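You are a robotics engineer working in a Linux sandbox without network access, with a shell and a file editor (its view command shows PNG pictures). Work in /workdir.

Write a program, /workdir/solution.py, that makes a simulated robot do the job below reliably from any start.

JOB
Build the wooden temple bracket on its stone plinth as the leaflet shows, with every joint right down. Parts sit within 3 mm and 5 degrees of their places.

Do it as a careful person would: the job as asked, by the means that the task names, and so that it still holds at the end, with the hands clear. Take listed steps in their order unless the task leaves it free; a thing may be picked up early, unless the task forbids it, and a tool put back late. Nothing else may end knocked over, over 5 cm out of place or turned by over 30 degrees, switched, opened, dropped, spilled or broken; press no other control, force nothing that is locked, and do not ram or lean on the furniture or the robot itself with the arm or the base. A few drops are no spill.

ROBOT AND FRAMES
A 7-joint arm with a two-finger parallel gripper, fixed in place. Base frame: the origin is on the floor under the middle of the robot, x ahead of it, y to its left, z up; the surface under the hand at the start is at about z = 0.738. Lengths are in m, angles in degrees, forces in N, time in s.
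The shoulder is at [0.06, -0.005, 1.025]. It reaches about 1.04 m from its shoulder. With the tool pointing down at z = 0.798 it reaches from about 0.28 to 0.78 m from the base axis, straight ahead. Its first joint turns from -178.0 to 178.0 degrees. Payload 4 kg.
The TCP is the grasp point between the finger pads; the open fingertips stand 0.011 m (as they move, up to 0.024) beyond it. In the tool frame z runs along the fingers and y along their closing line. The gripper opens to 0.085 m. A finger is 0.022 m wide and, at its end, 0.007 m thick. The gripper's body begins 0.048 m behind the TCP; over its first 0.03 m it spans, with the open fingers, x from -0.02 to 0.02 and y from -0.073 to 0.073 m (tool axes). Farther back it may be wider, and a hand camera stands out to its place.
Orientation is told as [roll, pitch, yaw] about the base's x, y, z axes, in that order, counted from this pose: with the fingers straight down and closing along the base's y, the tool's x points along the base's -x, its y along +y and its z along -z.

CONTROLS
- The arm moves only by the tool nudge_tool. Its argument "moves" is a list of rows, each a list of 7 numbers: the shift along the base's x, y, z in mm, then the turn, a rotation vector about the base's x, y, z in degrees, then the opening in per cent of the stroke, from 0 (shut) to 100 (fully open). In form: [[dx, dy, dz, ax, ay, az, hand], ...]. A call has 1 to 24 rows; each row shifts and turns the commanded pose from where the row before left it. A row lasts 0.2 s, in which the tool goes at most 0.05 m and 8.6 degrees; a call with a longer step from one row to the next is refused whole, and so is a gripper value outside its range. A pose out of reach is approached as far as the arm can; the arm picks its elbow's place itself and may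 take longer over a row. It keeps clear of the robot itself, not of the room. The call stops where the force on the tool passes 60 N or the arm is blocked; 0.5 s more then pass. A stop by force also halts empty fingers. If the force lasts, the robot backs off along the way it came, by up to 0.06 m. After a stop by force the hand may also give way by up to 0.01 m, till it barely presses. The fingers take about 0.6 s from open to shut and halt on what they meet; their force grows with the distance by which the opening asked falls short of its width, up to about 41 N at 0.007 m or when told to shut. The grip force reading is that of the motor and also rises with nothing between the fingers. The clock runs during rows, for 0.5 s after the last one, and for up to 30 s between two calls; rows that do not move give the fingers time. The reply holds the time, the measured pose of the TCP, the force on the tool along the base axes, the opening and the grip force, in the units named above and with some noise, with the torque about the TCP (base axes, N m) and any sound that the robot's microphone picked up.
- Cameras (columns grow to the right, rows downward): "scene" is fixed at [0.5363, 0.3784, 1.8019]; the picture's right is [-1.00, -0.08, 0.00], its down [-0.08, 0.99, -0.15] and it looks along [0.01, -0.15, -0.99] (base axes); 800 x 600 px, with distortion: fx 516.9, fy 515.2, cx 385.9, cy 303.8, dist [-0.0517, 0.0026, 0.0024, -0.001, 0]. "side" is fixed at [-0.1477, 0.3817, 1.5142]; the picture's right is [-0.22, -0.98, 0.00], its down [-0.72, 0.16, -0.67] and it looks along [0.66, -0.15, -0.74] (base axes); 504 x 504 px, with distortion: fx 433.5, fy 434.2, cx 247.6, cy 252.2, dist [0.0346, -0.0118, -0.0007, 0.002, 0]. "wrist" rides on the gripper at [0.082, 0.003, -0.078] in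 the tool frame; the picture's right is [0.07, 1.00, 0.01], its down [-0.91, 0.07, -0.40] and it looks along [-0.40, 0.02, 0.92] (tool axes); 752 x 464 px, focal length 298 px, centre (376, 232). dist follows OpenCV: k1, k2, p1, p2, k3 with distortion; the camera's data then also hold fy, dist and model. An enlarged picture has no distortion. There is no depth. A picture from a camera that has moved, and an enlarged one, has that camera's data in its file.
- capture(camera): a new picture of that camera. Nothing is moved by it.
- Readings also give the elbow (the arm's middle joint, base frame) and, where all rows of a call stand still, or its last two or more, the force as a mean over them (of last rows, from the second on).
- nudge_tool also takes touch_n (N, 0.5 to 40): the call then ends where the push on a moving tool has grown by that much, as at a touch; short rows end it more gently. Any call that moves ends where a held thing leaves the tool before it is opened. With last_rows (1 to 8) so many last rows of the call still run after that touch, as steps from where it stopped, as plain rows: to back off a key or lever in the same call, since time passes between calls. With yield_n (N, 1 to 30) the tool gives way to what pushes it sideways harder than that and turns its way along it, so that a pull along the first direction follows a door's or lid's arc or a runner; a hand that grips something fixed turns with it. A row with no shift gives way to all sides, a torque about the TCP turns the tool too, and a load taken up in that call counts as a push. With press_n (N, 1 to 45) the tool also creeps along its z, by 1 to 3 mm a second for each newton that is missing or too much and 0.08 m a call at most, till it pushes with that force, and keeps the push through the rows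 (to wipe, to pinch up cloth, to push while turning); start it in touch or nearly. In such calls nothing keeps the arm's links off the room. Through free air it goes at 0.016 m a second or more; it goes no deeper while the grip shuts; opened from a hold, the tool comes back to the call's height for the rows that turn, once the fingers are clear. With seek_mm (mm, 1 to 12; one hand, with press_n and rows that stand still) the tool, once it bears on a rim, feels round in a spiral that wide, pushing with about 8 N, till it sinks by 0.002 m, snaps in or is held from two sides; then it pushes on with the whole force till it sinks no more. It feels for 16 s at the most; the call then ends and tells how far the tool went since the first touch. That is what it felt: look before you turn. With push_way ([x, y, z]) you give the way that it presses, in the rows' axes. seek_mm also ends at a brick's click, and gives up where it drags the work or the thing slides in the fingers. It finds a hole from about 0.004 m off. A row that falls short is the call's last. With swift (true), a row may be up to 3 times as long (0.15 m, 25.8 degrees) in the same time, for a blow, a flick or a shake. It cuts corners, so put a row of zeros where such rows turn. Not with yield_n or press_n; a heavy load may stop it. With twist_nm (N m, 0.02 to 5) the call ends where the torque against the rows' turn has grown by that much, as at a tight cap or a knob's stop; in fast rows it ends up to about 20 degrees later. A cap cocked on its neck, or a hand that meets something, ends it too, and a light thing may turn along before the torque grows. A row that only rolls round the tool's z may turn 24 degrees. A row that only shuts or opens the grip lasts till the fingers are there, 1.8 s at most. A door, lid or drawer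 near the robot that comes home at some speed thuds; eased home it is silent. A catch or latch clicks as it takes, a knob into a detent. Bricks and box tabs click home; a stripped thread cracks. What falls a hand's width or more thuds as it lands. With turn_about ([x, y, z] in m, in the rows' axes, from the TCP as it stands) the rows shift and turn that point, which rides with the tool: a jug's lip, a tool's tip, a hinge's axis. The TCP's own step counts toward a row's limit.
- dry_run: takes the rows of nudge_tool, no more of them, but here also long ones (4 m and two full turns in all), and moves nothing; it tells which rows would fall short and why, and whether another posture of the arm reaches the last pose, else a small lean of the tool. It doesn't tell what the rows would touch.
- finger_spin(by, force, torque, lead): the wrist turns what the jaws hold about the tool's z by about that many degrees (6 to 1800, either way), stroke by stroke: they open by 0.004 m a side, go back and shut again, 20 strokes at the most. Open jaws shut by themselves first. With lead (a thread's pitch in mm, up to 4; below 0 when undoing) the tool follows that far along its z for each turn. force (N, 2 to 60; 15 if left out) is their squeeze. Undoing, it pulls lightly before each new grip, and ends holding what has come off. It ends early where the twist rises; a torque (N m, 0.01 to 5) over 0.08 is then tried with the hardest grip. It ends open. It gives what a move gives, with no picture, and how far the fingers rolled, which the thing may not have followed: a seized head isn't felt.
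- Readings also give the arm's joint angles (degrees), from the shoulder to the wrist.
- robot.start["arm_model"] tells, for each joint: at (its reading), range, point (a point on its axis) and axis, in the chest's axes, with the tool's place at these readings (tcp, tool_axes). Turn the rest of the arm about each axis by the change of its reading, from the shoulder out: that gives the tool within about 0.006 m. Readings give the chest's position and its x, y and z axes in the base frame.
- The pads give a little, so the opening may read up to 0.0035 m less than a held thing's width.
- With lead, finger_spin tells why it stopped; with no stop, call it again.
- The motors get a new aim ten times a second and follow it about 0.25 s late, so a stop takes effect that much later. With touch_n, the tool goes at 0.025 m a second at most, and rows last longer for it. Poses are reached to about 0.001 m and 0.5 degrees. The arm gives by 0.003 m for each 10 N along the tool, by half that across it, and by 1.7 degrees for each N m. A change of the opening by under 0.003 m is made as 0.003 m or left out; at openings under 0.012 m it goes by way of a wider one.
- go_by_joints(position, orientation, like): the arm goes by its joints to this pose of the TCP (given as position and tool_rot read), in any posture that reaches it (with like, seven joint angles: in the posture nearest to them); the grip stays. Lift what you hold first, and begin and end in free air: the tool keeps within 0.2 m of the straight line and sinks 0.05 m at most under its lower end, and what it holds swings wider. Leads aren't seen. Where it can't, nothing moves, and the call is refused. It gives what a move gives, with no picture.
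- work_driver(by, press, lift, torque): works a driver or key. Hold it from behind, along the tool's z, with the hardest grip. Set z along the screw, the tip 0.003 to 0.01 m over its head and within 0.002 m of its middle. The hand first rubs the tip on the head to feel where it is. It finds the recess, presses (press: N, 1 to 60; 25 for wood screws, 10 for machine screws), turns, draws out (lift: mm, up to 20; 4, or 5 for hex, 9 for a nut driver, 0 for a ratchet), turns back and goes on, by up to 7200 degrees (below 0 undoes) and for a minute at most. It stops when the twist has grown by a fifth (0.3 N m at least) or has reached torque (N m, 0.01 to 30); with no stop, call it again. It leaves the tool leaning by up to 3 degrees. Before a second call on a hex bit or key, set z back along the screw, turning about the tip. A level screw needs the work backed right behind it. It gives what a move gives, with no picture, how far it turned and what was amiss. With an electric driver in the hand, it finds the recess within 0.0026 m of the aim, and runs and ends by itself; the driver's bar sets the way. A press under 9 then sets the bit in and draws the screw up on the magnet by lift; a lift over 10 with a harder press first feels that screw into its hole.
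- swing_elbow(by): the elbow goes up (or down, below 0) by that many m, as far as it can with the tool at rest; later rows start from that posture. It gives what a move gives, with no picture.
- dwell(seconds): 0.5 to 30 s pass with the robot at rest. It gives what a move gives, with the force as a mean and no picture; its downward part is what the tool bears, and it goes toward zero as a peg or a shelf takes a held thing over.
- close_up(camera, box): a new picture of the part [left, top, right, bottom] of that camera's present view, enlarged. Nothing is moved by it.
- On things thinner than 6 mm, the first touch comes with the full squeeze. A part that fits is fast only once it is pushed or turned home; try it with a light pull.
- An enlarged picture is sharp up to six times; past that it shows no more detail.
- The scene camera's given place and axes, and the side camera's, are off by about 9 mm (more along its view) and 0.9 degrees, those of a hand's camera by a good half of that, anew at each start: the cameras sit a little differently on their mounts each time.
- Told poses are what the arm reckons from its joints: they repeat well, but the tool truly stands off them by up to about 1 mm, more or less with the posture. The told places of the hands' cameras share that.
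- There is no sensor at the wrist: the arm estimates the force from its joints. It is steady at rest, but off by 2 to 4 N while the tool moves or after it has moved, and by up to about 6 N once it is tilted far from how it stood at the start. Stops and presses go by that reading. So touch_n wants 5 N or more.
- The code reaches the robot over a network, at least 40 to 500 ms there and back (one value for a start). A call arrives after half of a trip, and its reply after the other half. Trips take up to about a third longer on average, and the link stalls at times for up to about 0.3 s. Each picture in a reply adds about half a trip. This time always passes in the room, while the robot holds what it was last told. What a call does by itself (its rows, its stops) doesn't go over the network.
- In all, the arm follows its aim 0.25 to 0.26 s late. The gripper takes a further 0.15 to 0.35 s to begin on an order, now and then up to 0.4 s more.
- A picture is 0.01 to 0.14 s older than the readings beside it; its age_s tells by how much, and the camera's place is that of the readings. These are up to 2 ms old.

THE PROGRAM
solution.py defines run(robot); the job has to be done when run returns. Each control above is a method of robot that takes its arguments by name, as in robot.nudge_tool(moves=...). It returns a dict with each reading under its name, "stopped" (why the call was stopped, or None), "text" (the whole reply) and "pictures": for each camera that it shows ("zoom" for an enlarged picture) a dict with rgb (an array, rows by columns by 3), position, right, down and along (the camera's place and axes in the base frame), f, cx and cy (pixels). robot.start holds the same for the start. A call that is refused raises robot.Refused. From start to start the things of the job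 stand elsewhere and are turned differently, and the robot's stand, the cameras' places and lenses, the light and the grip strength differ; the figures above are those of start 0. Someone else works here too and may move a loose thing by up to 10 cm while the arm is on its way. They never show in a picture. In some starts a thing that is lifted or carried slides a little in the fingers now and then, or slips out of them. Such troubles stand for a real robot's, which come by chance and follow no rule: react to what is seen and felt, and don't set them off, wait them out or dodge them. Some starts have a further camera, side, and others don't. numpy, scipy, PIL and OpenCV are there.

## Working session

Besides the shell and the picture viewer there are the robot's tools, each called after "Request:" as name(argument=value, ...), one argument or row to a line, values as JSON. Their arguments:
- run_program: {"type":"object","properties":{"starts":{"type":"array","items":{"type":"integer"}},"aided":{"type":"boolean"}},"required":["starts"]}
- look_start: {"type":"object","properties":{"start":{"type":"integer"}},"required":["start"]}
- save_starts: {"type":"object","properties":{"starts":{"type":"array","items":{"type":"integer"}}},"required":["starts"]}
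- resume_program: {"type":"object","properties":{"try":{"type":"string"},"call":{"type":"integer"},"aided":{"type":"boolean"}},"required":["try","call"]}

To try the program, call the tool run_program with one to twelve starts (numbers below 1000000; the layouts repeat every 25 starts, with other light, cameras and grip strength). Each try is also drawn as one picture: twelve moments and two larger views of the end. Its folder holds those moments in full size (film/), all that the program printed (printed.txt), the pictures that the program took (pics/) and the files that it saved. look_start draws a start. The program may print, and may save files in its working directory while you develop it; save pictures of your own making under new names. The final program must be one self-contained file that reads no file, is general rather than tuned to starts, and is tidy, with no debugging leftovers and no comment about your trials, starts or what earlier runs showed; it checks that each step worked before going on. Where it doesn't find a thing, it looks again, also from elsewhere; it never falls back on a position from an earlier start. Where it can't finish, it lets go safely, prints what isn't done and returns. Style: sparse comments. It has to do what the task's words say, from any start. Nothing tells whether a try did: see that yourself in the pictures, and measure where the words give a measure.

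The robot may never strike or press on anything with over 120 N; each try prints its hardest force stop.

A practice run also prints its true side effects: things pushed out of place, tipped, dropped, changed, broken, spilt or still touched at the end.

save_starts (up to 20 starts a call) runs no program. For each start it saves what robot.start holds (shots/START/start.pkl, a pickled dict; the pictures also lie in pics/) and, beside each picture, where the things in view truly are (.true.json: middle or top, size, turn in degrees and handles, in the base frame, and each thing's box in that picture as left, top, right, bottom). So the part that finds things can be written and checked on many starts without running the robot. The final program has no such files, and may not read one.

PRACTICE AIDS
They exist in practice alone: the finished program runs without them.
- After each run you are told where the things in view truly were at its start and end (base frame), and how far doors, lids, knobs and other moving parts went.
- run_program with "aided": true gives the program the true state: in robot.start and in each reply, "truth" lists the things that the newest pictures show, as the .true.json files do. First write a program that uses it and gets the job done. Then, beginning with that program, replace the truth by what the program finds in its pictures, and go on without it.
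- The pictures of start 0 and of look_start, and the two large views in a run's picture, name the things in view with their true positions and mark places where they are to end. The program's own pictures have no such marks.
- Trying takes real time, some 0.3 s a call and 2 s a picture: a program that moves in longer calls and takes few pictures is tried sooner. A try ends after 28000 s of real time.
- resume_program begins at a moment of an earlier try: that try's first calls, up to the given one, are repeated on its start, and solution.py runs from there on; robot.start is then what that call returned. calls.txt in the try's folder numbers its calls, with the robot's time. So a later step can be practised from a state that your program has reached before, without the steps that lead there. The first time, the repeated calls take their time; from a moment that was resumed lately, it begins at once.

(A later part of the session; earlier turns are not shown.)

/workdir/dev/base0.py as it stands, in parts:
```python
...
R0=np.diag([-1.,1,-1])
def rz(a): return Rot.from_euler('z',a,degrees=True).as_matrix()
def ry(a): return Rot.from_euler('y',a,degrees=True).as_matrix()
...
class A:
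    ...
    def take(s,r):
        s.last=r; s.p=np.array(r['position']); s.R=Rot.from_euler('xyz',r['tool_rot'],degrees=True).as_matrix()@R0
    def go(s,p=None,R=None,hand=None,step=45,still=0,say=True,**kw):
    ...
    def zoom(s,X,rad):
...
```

```bash
cd /workdir; cat > dev/mont.py <<'EOF'
import sys,cv2,numpy as np
def mont(files,out,cols=2,w=752,label=True):
    ims=[]
    for f in files:
        im=cv2.imread(f) if isinstance(f,str) else f
        h=int(w*464/752); k=min(w/im.shape[1],h/im.shape[0])
        im=cv2.resize(im,None,fx=k,fy=k,interpolation=cv2.INTER_AREA)
        c=np.zeros((h,w,3),np.uint8); c[:min(h,im.shape[0]),:min(w,im.shape[1])]=im[:h,:w]
        if label and isinstance(f,str): cv2.putText(c,f.split('/')[-1][:-4],(4,14),0,0.45,(0,255,255),1)
        ims.append(c)
    while len(ims)%cols: ims.append(np.zeros_like(ims[0]))
    cv2.imwrite(out,np.vstack([np.hstack(ims[i:i+cols]) for i in range(0,len(ims),cols)]))
if __name__=='__main__':
    mont(sys.argv[3:],'/tmp/m.png',int(sys.argv[1]),int(sys.argv[2]))
EOF
python3 dev/mont.py 2 752 runs/004_start11/pics/{006_wrist,013_wrist,007_zoom,021_zoom}.png
```

```text
(no output)
```

View /tmp/m.png

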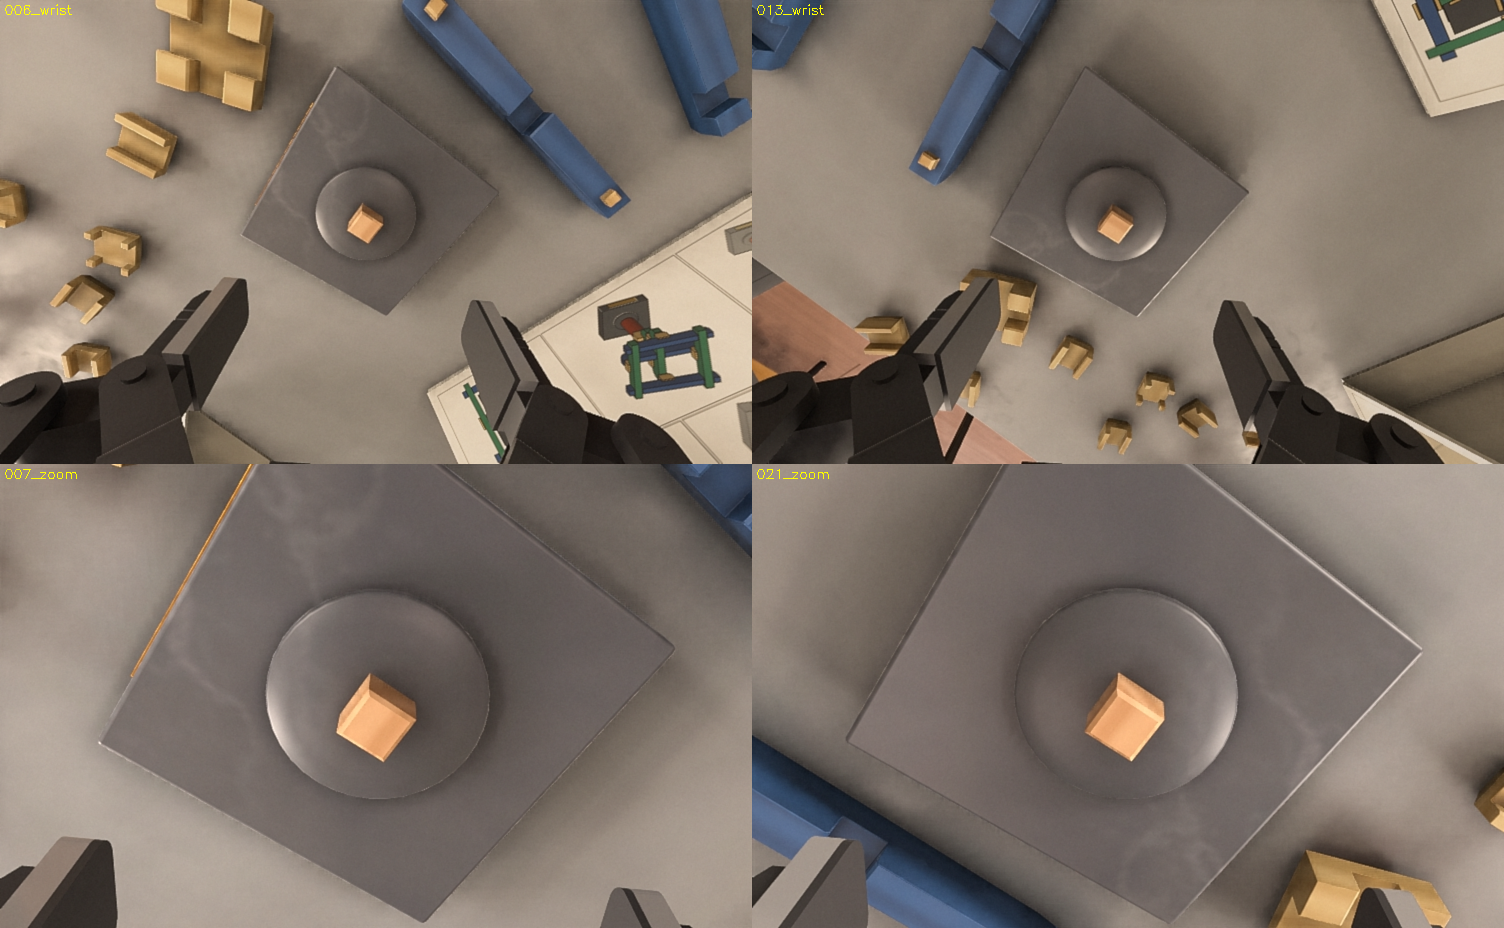

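```bash
cd /workdir; python3 -c "
import cv2
im=cv2.imread('shots/11/pics/000_scene.png'); cv2.imwrite('/tmp/m.png',cv2.resize(im,None,fx=1.5,fy=1.5))"; cat shots/11/pics/000_scene.json shots/11/pics/000_side.json
```

```text
{"position": [0.293, 0.1787, 1.8093], "right": [-0.1332, -0.9911, 0.0], "down": [-0.9665, 0.1299, -0.2214], "along": [0.2195, -0.0295, -0.9752], "f": 571.7, "cx": 388.2, "cy": 290.3, "fy": 571.6, "dist": [-0.0648, 0.0098, 0.0023, -0.0005, 0], "model": "radial", "age_s": 0.023}{"position": [0.7306, -0.3165, 1.6229], "right": [0.8746, 0.4848, 0.0], "down": [0.4042, -0.7291, -0.5523], "along": [-0.2678, 0.483, -0.8337], "f": 462.9, "cx": 260.0, "cy": 250.1, "fy": 463.7, "dist": [0.0373, -0.0125, 0.001, 0.0007, 0], "model": "radial", "age_s": 0.044}
```

View /tmp/m.png

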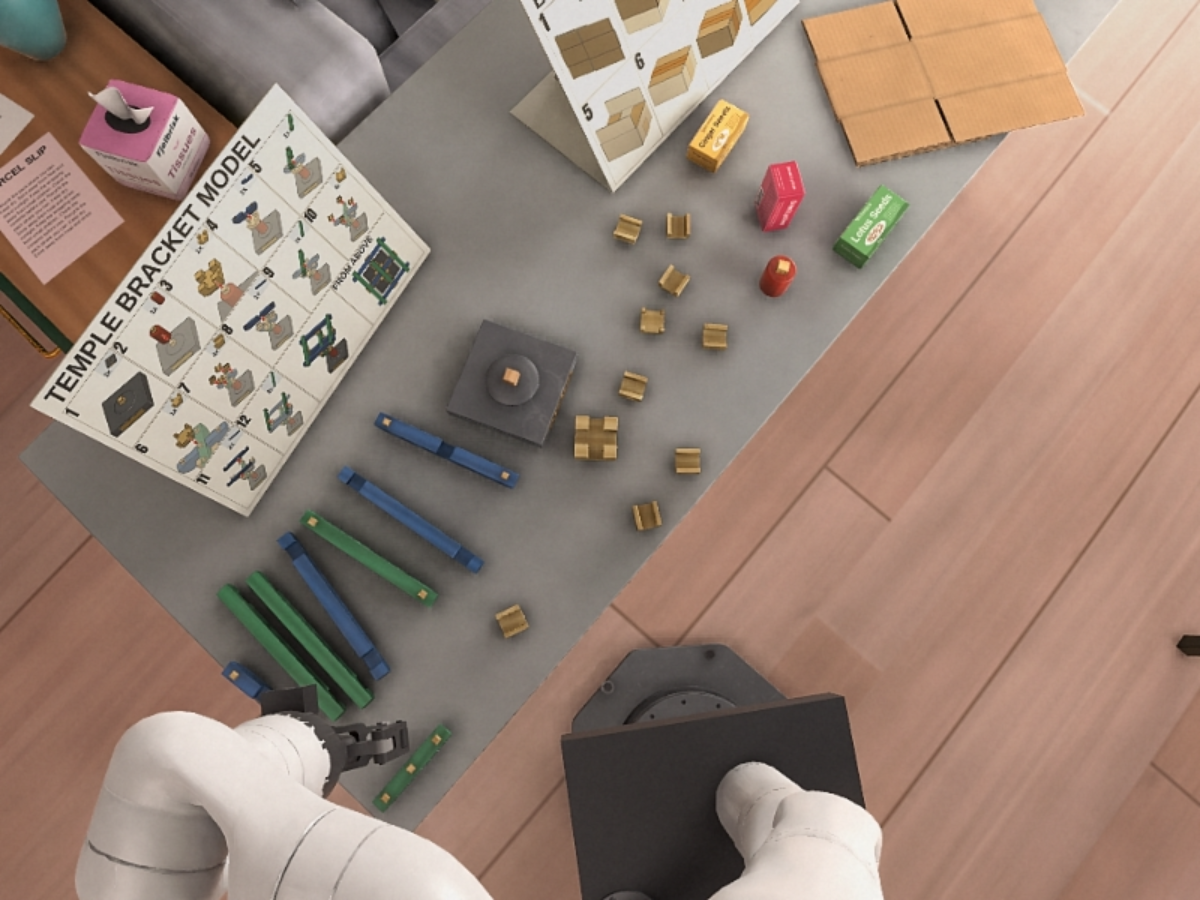

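```bash
cd /workdir; cat >> dev/base0.py <<'EOF'
class Kin:
    def __init__(s,st):
        m=st['arm_model']; c=np.array(st['chest position'])
        s.at=np.array(m['at']); s.pt=np.array(m['point'])+c; s.ax=np.array(m['axis']); s.ax/=np.linalg.norm(s.ax,axis=1)[:,None]
        s.tcp=np.array(m['tcp'])+c; s.R=np.array(m['tool_axes']).T; s.rng=np.array(m['range'])
    def fk(s,q):
        R=np.eye(3); t=np.zeros(3); P=[];Ax=[]
        for i in range(7):
            P.append(R@s.pt[i]+t); Ax.append(R@s.ax[i])
            Q=Rot.from_rotvec(s.ax[i]*np.radians(q[i]-s.at[i])).as_matrix()
            t=R@(s.pt[i]-Q@s.pt[i])+t; R=R@Q
        return R@s.tcp+t,R@s.R,np.array(P),np.array(Ax)
def like(p,yaw):
    az=np.degrees(np.arctan2(p[1],p[0]-0.06))
    return [float(az),45,0,70,0,65,float((yaw-az)%360-180)]
def gj(a,p,R,lk):
    t=time.time()
    try:
        r=a.r.go_by_joints(position=[float(x) for x in p],orientation=[float(x) for x in Rot.from_matrix(R@R0).as_euler('xyz',degrees=True)],**({'like':lk} if lk else {}))
    except a.r.Refused as e:
        print('refused',e); return None
    a.take(r)
    print('gj t=%.1f'%r['time_s'],'rt %.2f'%(time.time()-t),np.round(a.p,4),'err',np.round((a.p-p)*1000,1),np.round(Rot.from_matrix(a.R@R.T).as_rotvec(degrees=True),2),r['joint angles'],lk,r['stopped'])
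    return r
EOF
sed -i "s/^        print('zoom rt.*$//" dev/base0.py
cp dev/base0.py solution.py; cat >> solution.py <<'EOF'
def run(robot):
    import cv2
    a=A(robot)
    tr=robot.start['truth']
    T={t['name']:t for t in tr}
    T['grooved block']=[t for t in tr if t['centre'][0]==0.31][0]
    c=robot.start['pictures']['scene']; Rc=np.array([c['right'],c['down'],c['along']]).T
    def bp(u,v,z):
        x=cv2.undistortPoints(np.array([[[u/1.5,v/1.5]]]),np.array([[c['f'],0,c['cx']],[0,c['fy'],c['cy']],[0,0,1]]),c['dist'])[0,0]
        d=Rc@[x[0],x[1],1]; return c['position']+d*(z-c['position'][2])/d[2]
    off=np.array(T['long green arm']['centre'])-bp(367,557,0.77)
    for n,e in [('blue beam',(343,472,478,566)),('green beam',(252,577,366,703))]:
        p,q=bp(*e[:2],0.76),bp(*e[2:],0.76)
        m=(p+q)/2+off; m[2]=0.75
        T[n]={'centre':m,'yaw':np.degrees(np.arctan2(*(p-q)[1::-1])),'size':[0.21,0.018,0.02]}
        print(n,T[n])
    z0=0.741
    for n,t in T.items():
        print('==',n)
        P=np.array(t['centre']); az=np.degrees(np.arctan2(P[1],P[0]-0.06))
        ys=sorted([((t['yaw']+25+90*k-az)%360)-360+az for k in range(4)])
        ys=[min(max(y,az-350),az-10) for y in ys]
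        gj(a,[P[0],P[1],z0+0.17],rz(ys[0])@R0,like(P,ys[0]))
        for y in ys:
            a.go(np.array([P[0],P[1],z0+(0.085 if n!='round column' else 0.1)])+rz(y)@[-0.0,0,0],rz(y)@R0,hand=100,still=2)
            a.zoom(P,max(t['size'])*(0.75 if max(t['size'])<0.1 else 0.5))
            if 'arm' in n or 'beam' in n:
                a.zoom(P+rz(t['yaw'])@[t['size'][0]/2-0.02,0,0]*np.sign((rz(t['yaw'])[:,0])@rz(y)[:,0])*-1,0.025)
            if 'plinth' in n: a.zoom(P+[0,0,0.015],0.025)
        if n in('stone plinth','green beam'):
            a.go(a.p+[0,0,0.09]); continue
        y=min([((t['yaw']+180*k-az)%360)-360+az for k in range(2)],key=lambda y:abs(y-az+180))
        w=t['size'][1]
        a.go([P[0],P[1],z0+0.1],rz(y)@R0,hand=(w+0.022)/0.00085)
        zg=z0+{'round column':0.05,'large cross block':0.03,'grooved block':0.025,'small cross block':0.025}.get(n,0.028)
        a.go([P[0],P[1],zg],rz(y)@R0,step=20)
        a.go(hand=0,still=2)
        a.zoom(P,0.035)
        a.go([P[0],P[1],z0+0.2],rz(y)@R0)
        robot.capture(camera='wrist')
        Q=np.array([0.40,0.18,1.50]); d=c['position']-Q; d/=np.linalg.norm(d)
        for k in range(3):
            if k==0:
                z=ry(12)@d; x=np.cross([1,0,0],z)
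            else:
                z=np.cross([0,1,0],d); z/=np.linalg.norm(z); x=np.cross(d,z) if k==1 else d
            x/=np.linalg.norm(x); R=np.array([x,np.cross(z,x),z]).T
            if k==2 and max(t['size'])>0.1: continue
            if gj(a,Q,R,None):
                q=Rc.T@(Q+z*0.012-c['position']); u=c['cx']+c['f']*q[0]/q[2]; v=c['cy']+c['f']*q[1]/q[2]
                h=max(65,c['f']*max(t['size'])*0.5/q[2])
                robot.close_up(camera='scene',box=[int(u-h*1.33),int(max(0,v-h)),int(u+h*1.33),int(v+h)])
        gj(a,[P[0],P[1],z0+0.25],rz(y)@R0,like(P,y))
        a.go([P[0],P[1],zg+0.02],rz(y)@R0)
        a.go([P[0],P[1],zg+0.001],rz(y)@R0,step=10)
        a.go(hand=(w+0.012)/0.00085)
        a.go(a.p+[0,0,0.15])
EOF
```

```text
(no output)
```

Request:
run_program(
  starts=[11],
  aided=true,
)

```text
start 11: the program ran to its end; ended at 514 s after 263 calls; force stops 0; side effects: none; picture: runs/005_start11/film.png
truly, at the start (base frame, m): stone plinth middle [0.605, 0.215, 0.765], turned -29.0 degrees; round column middle [0.696, -0.146, 0.772], turned 66.0 degrees; large cross block middle [0.517, 0.121, 0.756], turned 80.0 degrees; short blue arm middle [0.263, 0.557, 0.756], turned -134.0 degrees; short green arm middle [0.16, 0.39, 0.756], turned 131.0 degrees; grooved block middle [0.796, 0.036, 0.751], turned -117.0 degrees; grooved block middle [0.31, 0.254, 0.751], turned -73.0 degrees; grooved block middle [0.714, -0.013, 0.751], turned -42.0 degrees; grooved block middle [0.578, 0.064, 0.751], turned -115.0 degrees; small cross block middle [0.663, 0.025, 0.751], turned -103.0 degrees; long blue arm middle [0.529, 0.308, 0.756], turned 57.0 degrees; long green arm middle [0.409, 0.417, 0.756], turned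 50.0 degrees; grooved block middle [0.791, -0.032, 0.751], turned -10.0 degrees; grooved block middle [0.473, 0.011, 0.751], turned -99.0 degrees; grooved block middle [0.63, -0.052, 0.751], turned -103.0 degrees; grooved block middle [0.412, 0.073, 0.751], turned 4.0 degrees
truly, at the end (base frame, m): stone plinth middle [0.605, 0.215, 0.765], turned -29.0 degrees; round column middle [0.695, -0.145, 0.772], turned 66.0 degrees; large cross block middle [0.517, 0.121, 0.756], turned 80.0 degrees; short blue arm middle [0.264, 0.557, 0.756], turned -134.0 degrees; short green arm middle [0.159, 0.39, 0.756], turned 129.0 degrees; grooved block middle [0.796, 0.036, 0.751], turned -117.0 degrees; grooved block middle [0.314, 0.256, 0.751], turned -90.0 degrees; grooved block middle [0.714, -0.013, 0.751], turned -42.0 degrees; grooved block middle [0.578, 0.064, 0.751], turned -115.0 degrees; small cross block middle [0.663, 0.024, 0.751], turned -103.0 degrees; long blue arm middle [0.53, 0.306, 0.756], turned 56.0 degrees; long green arm middle [0.41, 0.417, 0.756], turned 50.0 degrees; grooved block middle [0.791, -0.032, 0.751], turned -10.0 degrees; grooved block middle [0.473, 0.011, 0.751], turned -99.0 degrees; grooved block middle [0.63, -0.052, 0.751], turned -103.0 degrees; grooved block middle [0.412, 0.073, 0.751], turned 4.0 degrees
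 0.2  0.4] [-0.07  0.07  0.03] F [1.6, -0.7, 1.1] op 0.0397 0.0 [23.1, 54.5, -35.5, 86.4, 37.2, 51.4, -22.6] None []
go t=471.6 rt 1.09 [0.4504 0.3635 0.7695] err [ 0.  -0.1  0.1] [ 0.07 -0.07 -0.  ] F [1.3, 0.6, 0.7] op 0.0179 29.0 [23.1, 54.4, -35.5, 86.4, 37.2, 51.3, -22.6] None []
go t=473.2 rt 1.47 [0.4507 0.3636 0.9416] err [0.2 0.2 0.6] [0.07 0.07 0.03] F [-0.4, 0.0, -0.2] op 0.0179 29.0 [20.2, 42.1, -43.1, 75.7, 28.5, 73.0, -15.6] None []
refused it found no way there; nothing moved
gj t=478.4 rt 4.08 [0.3999 0.1802 1.4999] err [-0.1  0.2 -0.1] [ 0.08 -0.12 -0.17] [51.5, -18.0, -14.9, 112.1, 108.2, 68.7, -13.6] None None
gj t=484.4 rt 4.86 [0.4508 0.3638 0.9903] err [ 0.3  0.4 -0.7] [-0.13 -0.15  0.03] [37.6, 33.5, -9.7, 71.1, 5.7, 75.8, 1.3] [42.94204273903272, 45, 0, 70, 0, 65, 5.424984187893642] None
go t=486.0 rt 1.73 [0.4496 0.3633 0.7888] err [-0.9 -0.1 -0.2] [0.07 0.07 0.03] F [0.9, -0.1, 0.4] op 0.0179 28.5 [38.0, 46.9, -8.2, 86.9, 8.0, 46.7, -0.7] None []
go t=487.0 rt 0.74 [0.4504 0.3626 0.7703] err [-0.1 -0.8  0.3] [0.13 0.15 0.03] F [1.9, 1.0, 0.8] op 0.0179 28.7 [38.0, 48.7, -7.9, 87.3, 8.3, 44.6, -0.8] None []
go t=488.2 rt 0.67 [0.4506 0.363  0.7706] err [0.2 0.4 0.3] [ 0.  -0.  -0.1] F [0.1, -0.9, 1.0] op 0.0301 0.0 [38.0, 48.7, -7.9, 87.2, 8.3, 44.7, -0.8] None []
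go t=490.3 rt 0.84 [0.4506 0.3627 0.9202] err [ 0.  -0.3 -0.4] [-0.07  0.07  0.1 ] F [0.8, 0.0, -0.1] op 0.0301 0.1 [37.0, 36.9, -9.8, 78.7, 6.3, 65.0, 0.8] None []
== green beam
gj t=500.3 rt 3.74 [0.3219 0.4981 0.9112] err [ 0.3 -0.4  0.2] [-0.06  0.13  0.09] [65.1, 40.6, 5.7, 72.7, -4.1, 67.1, -166.8] [62.31183635513112, 45, 0, 70, 0, 65, -170.0] None
go t=501.7 rt 0.55 [0.3211 0.4989 0.8258] err [-0.5  0.4 -0.2] [ 0.1  -0.35  0.09] F [-1.1, -0.3, -0.8] op 0.0851 0.0 [66.7, 46.3, 7.9, 78.9, -6.7, 55.0, -165.0] None []
go t=504.8 rt 1.17 [0.3217 0.499  0.8264] err [0.1 0.5 0.4] [-0.13 -0.04 -0.14] F [-0.4, 0.8, -0.5] op 0.0851 0.0 [55.3, 47.5, -12.9, 77.7, 11.5, 56.2, -98.2] None []
go t=508.2 rt 1.36 [0.3213 0.4985 0.8259] err [-0.3  0.  -0.1] [-0.05 -0.09 -0.04] F [-0.1, 0.0, -0.5] op 0.0851 0.1 [44.3, 51.8, -34.9, 77.4, 31.3, 60.4, -21.9] None []
go t=511.6 rt 1.25 [0.3209 0.4986 0.8252] err [-0.7  0.1 -0.8] [-0.05 -0.09  0.06] F [0.2, -0.6, -0.1] op 0.0851 0.0 [36.7, 58.7, -53.9, 77.1, 48.2, 68.0, 57.7] None []
go t=513.5 rt 0.73 [0.3209 0.4989 0.9154] err [0.  0.3 0.2] [0. 0. 0.] F [-0.4, -0.5, 0.9] op 0.0851 0.0 [36.3, 53.0, -58.3, 70.8, 43.9, 78.6, 61.2] None []
```

```bash
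cd /workdir; grep -E "==|refus|op 0.0[0-5].* [1-4][0-9]\.[0-9] \[" runs/005_start11/printed.txt | awk '/==|refus/{print;n=0;next} n++<1' | cut -c1-150; python3 - <<'EOF'
import json,glob,sys
sys.path.insert(0,'dev')
from mont import mont
f=[x[:-5]+'.png' for x in sorted(glob.glob('runs/005_start11/pics/*zoom.json')) if json.load(open(x))['position'][2]>1.7]
print(len(f))
mont(f[:12],'/tmp/m.png',3,600)
EOF
```

```text
== stone plinth
== round column
go t=56.8 rt 1.53 [ 0.6958 -0.1461  0.7911] err [-0.1  0.4  0.6] [0. 0. 0.] F [0.5, -1.6, 1.1] op 0.0381 29.3 [-20.5, 62.1, -19.5, 53.9, 18.7, 66.3, 6
refused it found no way there; nothing moved
go t=83.6 rt 1.58 [ 0.6963 -0.1458  0.8109] err [ 0.3  0.2 -0.1] [-0.17 -0.14 -0.1 ] F [-0.1, -1.6, 1.0] op 0.0381 29.1 [-9.9, 59.2, 8.0, 53.4, -7.3, 
== large cross block
go t=115.2 rt 1.55 [0.5166 0.1207 0.7719] err [ 0.  -0.3  1. ] [-0.02 -0.1  -0.1 ] F [1.0, -0.1, 0.6] op 0.0518 29.1 [-10.2, 50.6, -40.5, 100.1, 44.1,
refused it found no way there; nothing moved
go t=143.7 rt 2.28 [0.5176 0.1212 0.7902] err [ 0.6  0.2 -0.8] [ 0.   0.  -0.1] F [0.9, 0.2, -0.6] op 0.0518 29.1 [9.2, 41.3, -8.4, 99.8, 8.7, 39.6, 5
== short blue arm
go t=177.3 rt 1.26 [0.2627 0.5567 0.7696] err [-1.  -0.4  0. ] [-0.14 -0.29 -0.1 ] F [0.6, -0.2, -0.5] op 0.0179 28.7 [57.3, 57.6, -25.9, 72.1, 26.6, 
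refused it found no way there; nothing moved
go t=192.7 rt 1.87 [0.2636 0.5572 0.789 ] err [0.6 0.2 0. ] [ 0.   -0.14 -0.1 ] F [0.6, -0.9, -0.6] op 0.0179 29.0 [69.5, 52.9, -0.8, 72.2, 0.9, 54.9,
== short green arm
go t=220.6 rt 1.47 [0.1599 0.3889 0.7686] err [-0.2 -0.5 -0.3] [ 0.42 -0.03 -0.  ] F [1.8, -0.4, -0.6] op 0.0179 28.8 [46.4, 46.8, -43.1, 114.2, 51.0,
refused it found no way there; nothing moved
go t=239.6 rt 2.01 [0.1604 0.3901 0.7887] err [ 0.4  0.1 -0.3] [ 0.14 -0.01 -0.4 ] F [0.5, -0.4, 1.0] op 0.0179 28.4 [62.6, 36.9, -18.1, 113.8, 20.4, 
== grooved block
go t=268.6 rt 1.09 [0.3092 0.2539 0.7658] err [ 0.  -0.3  0.2] [0. 0. 0.] F [0.0, -0.3, 0.7] op 0.0301 29.2 [15.9, 44.3, -42.7, 122.4, 55.3, 35.6, 8.3
refused it found no way there; nothing moved
refused it found no way there; nothing moved
go t=291.9 rt 6.91 [0.3109 0.2528 0.7858] err [ 0.9 -1.2 -0.2] [0.45 0.24 0.1 ] F [-0.1, 0.6, 1.5] op 0.0301 29.3 [175.3, -72.1, 93.8, 124.7, 77.1, 76
== small cross block
go t=322.0 rt 1.54 [0.6627 0.0254 0.7655] err [ 0.1  0.3 -0.5] [-0.1   0.02  0.  ] F [0.8, -1.0, 0.5] op 0.0301 29.0 [-17.6, 64.8, -45.5, 68.9, 46.0, 
refused it found no way there; nothing moved
go t=347.6 rt 1.49 [0.6632 0.025  0.7872] err [0.2 0.  1.2] [0.  0.  0.2] F [0.6, -0.1, 0.9] op 0.0301 28.8 [1.7, 54.4, -1.2, 69.2, 1.2, 56.5, 74.1] N
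== long blue arm
go t=380.8 rt 1.28 [0.5293 0.3075 0.7689] err [0.3 0.  0.2] [0. 0. 0.] F [-0.7, -0.1, 1.7] op 0.0179 28.5 [15.3, 56.7, -34.4, 79.9, 35.7, 54.4, -1.2] 
refused it found no way there; nothing moved
go t=395.3 rt 1.62 [0.5294 0.3078 0.7892] err [ 0.4 -0.2  0.2] [-0.03  0.14 -0.3 ] F [-0.1, 0.6, 0.2] op 0.0179 28.7 [32.1, 49.5, -1.8, 80.0, 1.7, 50.
== long green arm
go t=426.6 rt 1.45 [0.4085 0.4167 0.7685] err [0.1 0.  0.2] [ 0.08 -0.06 -0.  ] F [1.0, -1.1, 1.1] op 0.0179 29.0 [30.9, 55.2, -35.1, 84.4, 36.9, 52.1
refused it found no way there; nothing moved
go t=441.2 rt 1.92 [0.4092 0.4173 0.7896] err [0.2 0.3 0.6] [-0.06 -0.08  0.  ] F [-0.4, 0.0, -0.8] op 0.0179 28.3 [49.0, 47.5, -1.6, 84.4, 1.7, 48.0,
== blue beam
go t=471.6 rt 1.09 [0.4504 0.3635 0.7695] err [ 0.  -0.1  0.1] [ 0.07 -0.07 -0.  ] F [1.3, 0.6, 0.7] op 0.0179 29.0 [23.1, 54.4, -35.5, 86.4, 37.2, 51
refused it found no way there; nothing moved
go t=486.0 rt 1.73 [0.4496 0.3633 0.7888] err [-0.9 -0.1 -0.2] [0.07 0.07 0.03] F [0.9, -0.1, 0.4] op 0.0179 28.5 [38.0, 46.9, -8.2, 86.9, 8.0, 46.7, 
== green beam
13
```

View /tmp/m.png

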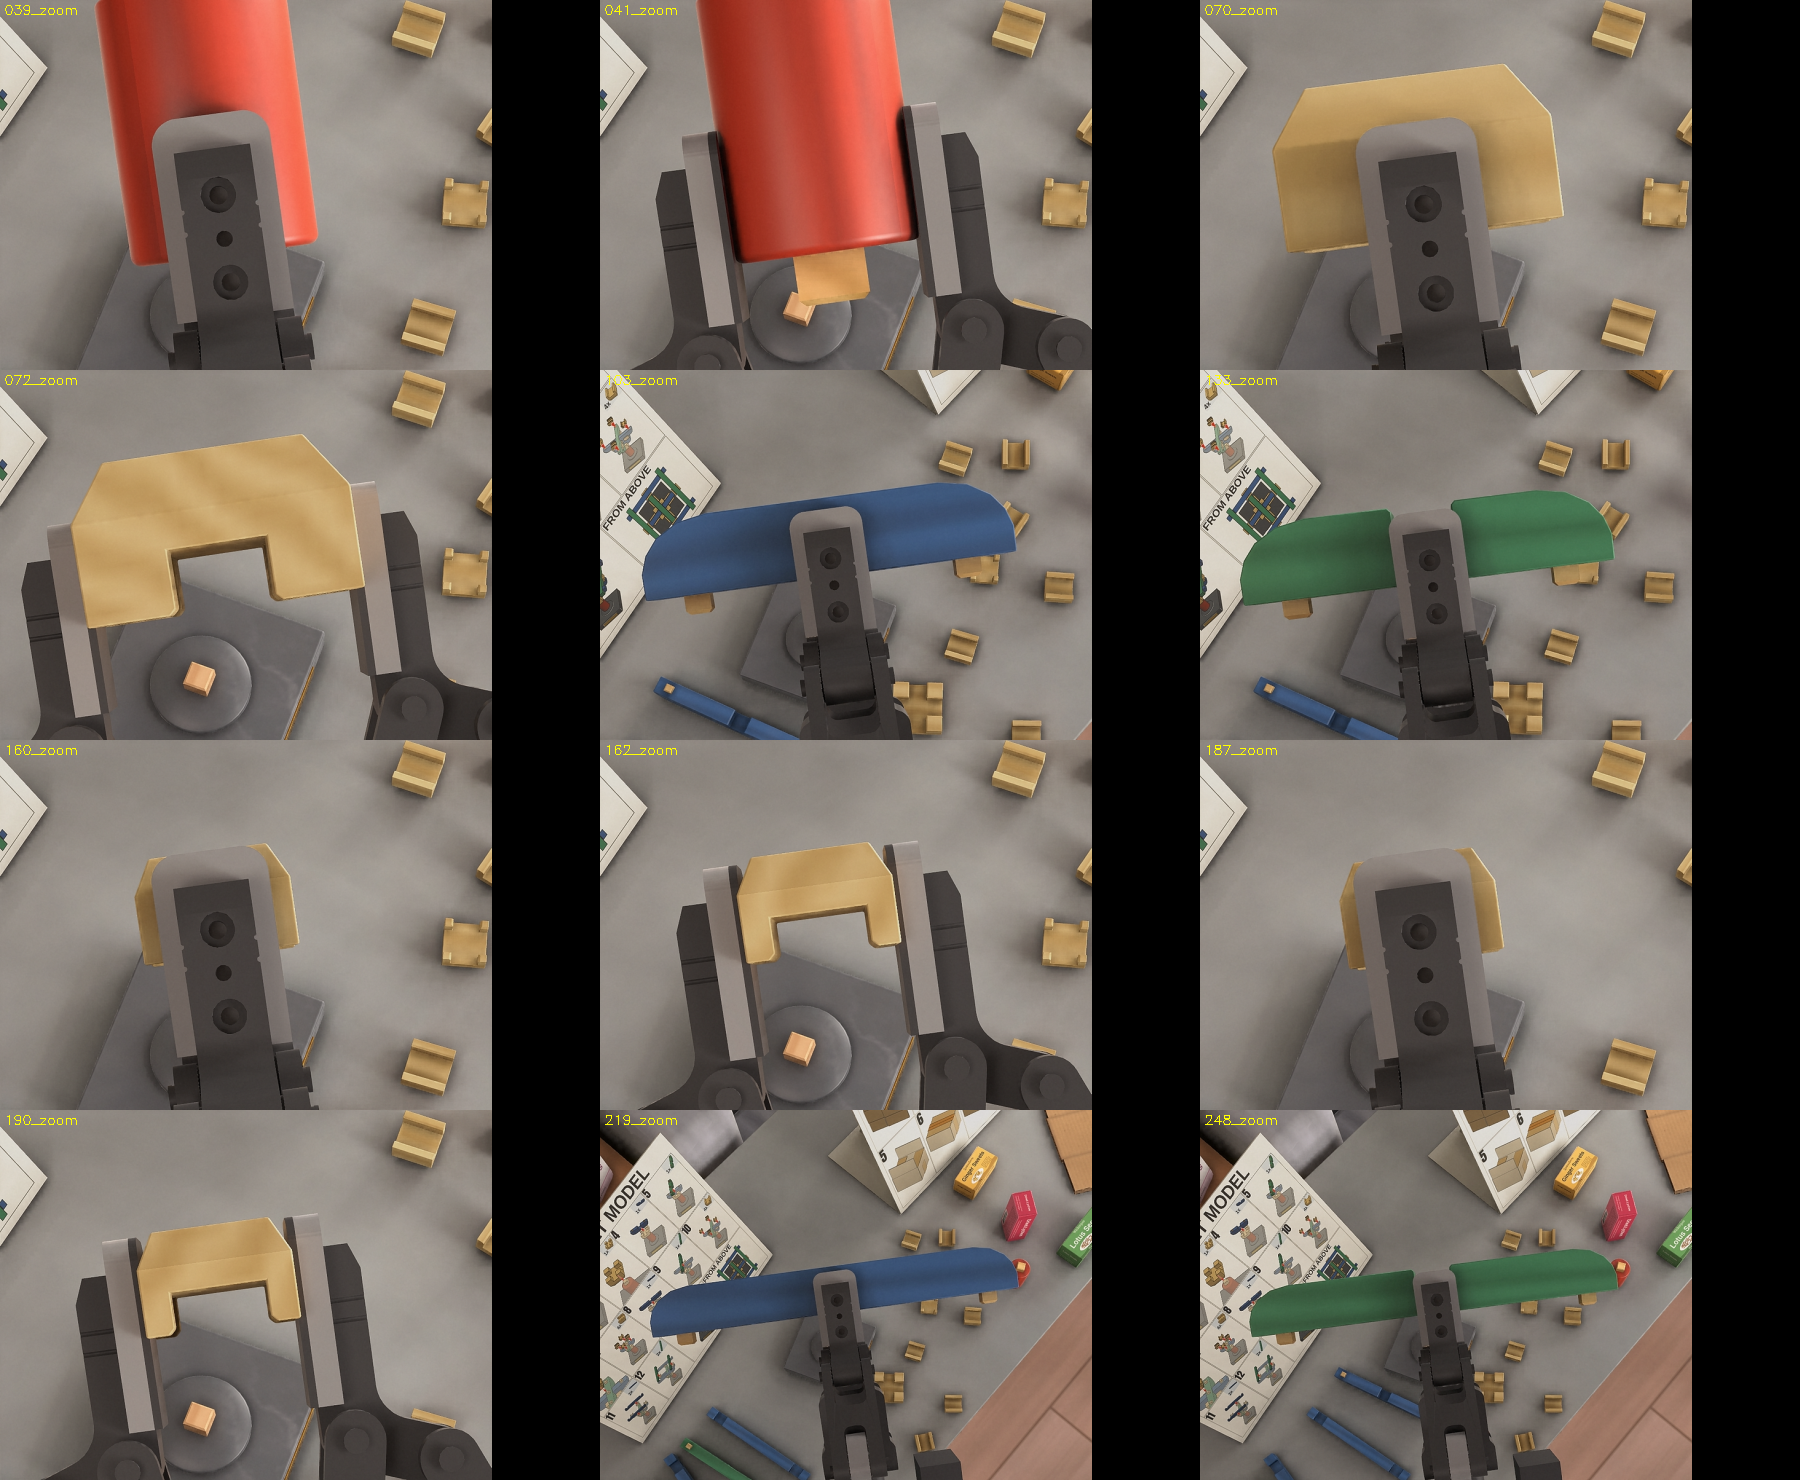

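```bash
cd /workdir; cat > dev/prof.py <<'EOF'
import json,cv2,numpy as np
from scipy.spatial.transform import Rotation as Rot
def rect(n,k,half,W,H,ppm,ox=0,oz=0,run='005_start11'):
    c=json.load(open(f'runs/{run}/pics/{n:03d}_zoom.json')); im=cv2.imread(f'runs/{run}/pics/{n:03d}_zoom.png')
    Q=np.array([0.40,0.18,1.50]); d=np.array(c['position'])-Q; d/=np.linalg.norm(d)
    z=np.cross([0,1,0],d); z/=np.linalg.norm(z); x=np.cross(d,z)
    Rc=np.array([c['right'],c['down'],c['along']])
    a,b=np.meshgrid((np.arange(W*ppm)/ppm-W/2+ox)/1000,(np.arange(H*ppm)/ppm-H/2+oz)/1000)
    X=Q+d*half/1000+a[...,None]*x+b[...,None]*z
    q=(X-c['position'])@Rc.T
    o=cv2.remap(im,(c['cx']+c['f']*q[...,0]/q[...,2]).astype('f4'),(c['cy']+c['f']*q[...,1]/q[...,2]).astype('f4'),cv2.INTER_CUBIC)
    return o
if __name__=='__main__':
    A=[rect(72,2,26,70,45,10,-6,8),rect(162,2,15,45,22.5,20,-6,15)]
    B=[rect(133,1,9,128,36,12.5,-6,10)]
    C=[rect(41,2,0,70,40,10,-6,0),rect(277,1,9,225,100,4,-6,10)]
    cv2.imwrite('/tmp/m.png',np.vstack([np.hstack(A),np.hstack(B),np.hstack(C)]))
EOF
python3 - <<'EOF'
import json,glob
print([x[-13:] for x in sorted(glob.glob('/workdir/runs/005_start11/pics/*zoom.json')) if json.load(open(x))['position'][2]>1.7])
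EOF
python3 dev/prof.py
```

```text
['039_zoom.json', '041_zoom.json', '070_zoom.json', '072_zoom.json', '103_zoom.json', '133_zoom.json', '160_zoom.json', '162_zoom.json', '187_zoom.json', '190_zoom.json', '219_zoom.json', '248_zoom.json', '276_zoom.json']Traceback (most recent call last):
  File "/workdir/dev/prof.py", line 16, in <module>
    C=[rect(41,2,0,70,40,10,-6,0),rect(277,1,9,225,100,4,-6,10)]
                                  ~~~~^^^^^^^^^^^^^^^^^^^^^^^^^
  File "/workdir/dev/prof.py", line 4, in rect
    c=json.load(open(f'runs/{run}/pics/{n:03d}_zoom.json')); im=cv2.imread(f'runs/{run}/pics/{n:03d}_zoom.png')
                ~~~~^^^^^^^^^^^^^^^^^^^^^^^^^^^^^^^^^^^^^^
FileNotFoundError: [Errno 2] No such file or directory: 'runs/005_start11/pics/277_zoom.json'
```

View /tmp/m.png

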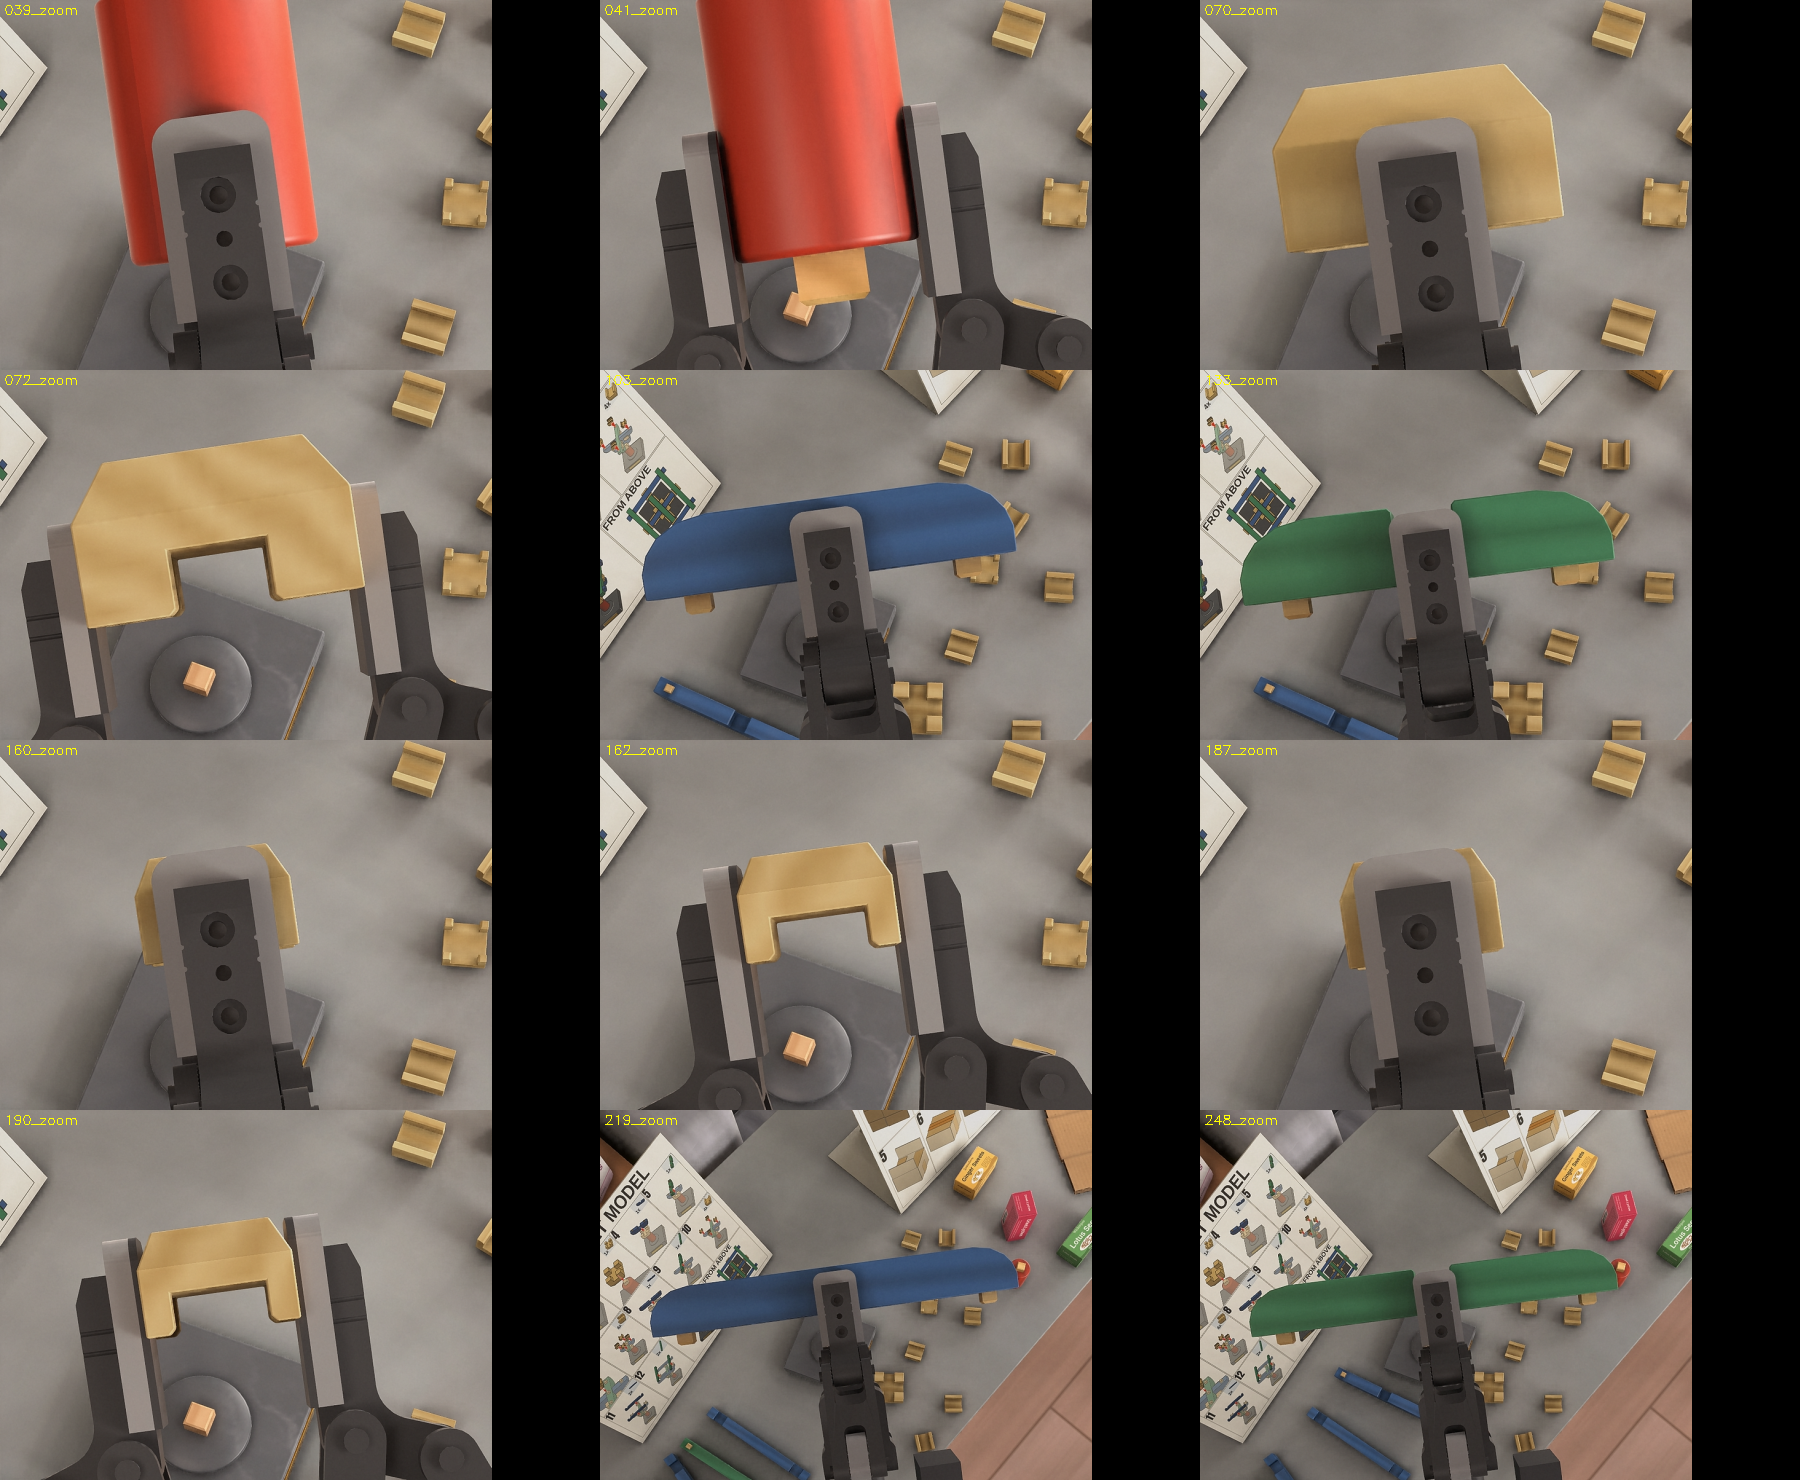

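```bash
cd /workdir; sed -i 's/rect(277/rect(276/; s/,-6,/,0,/g' dev/prof.py; python3 dev/prof.py
```

```text
(no output)
```

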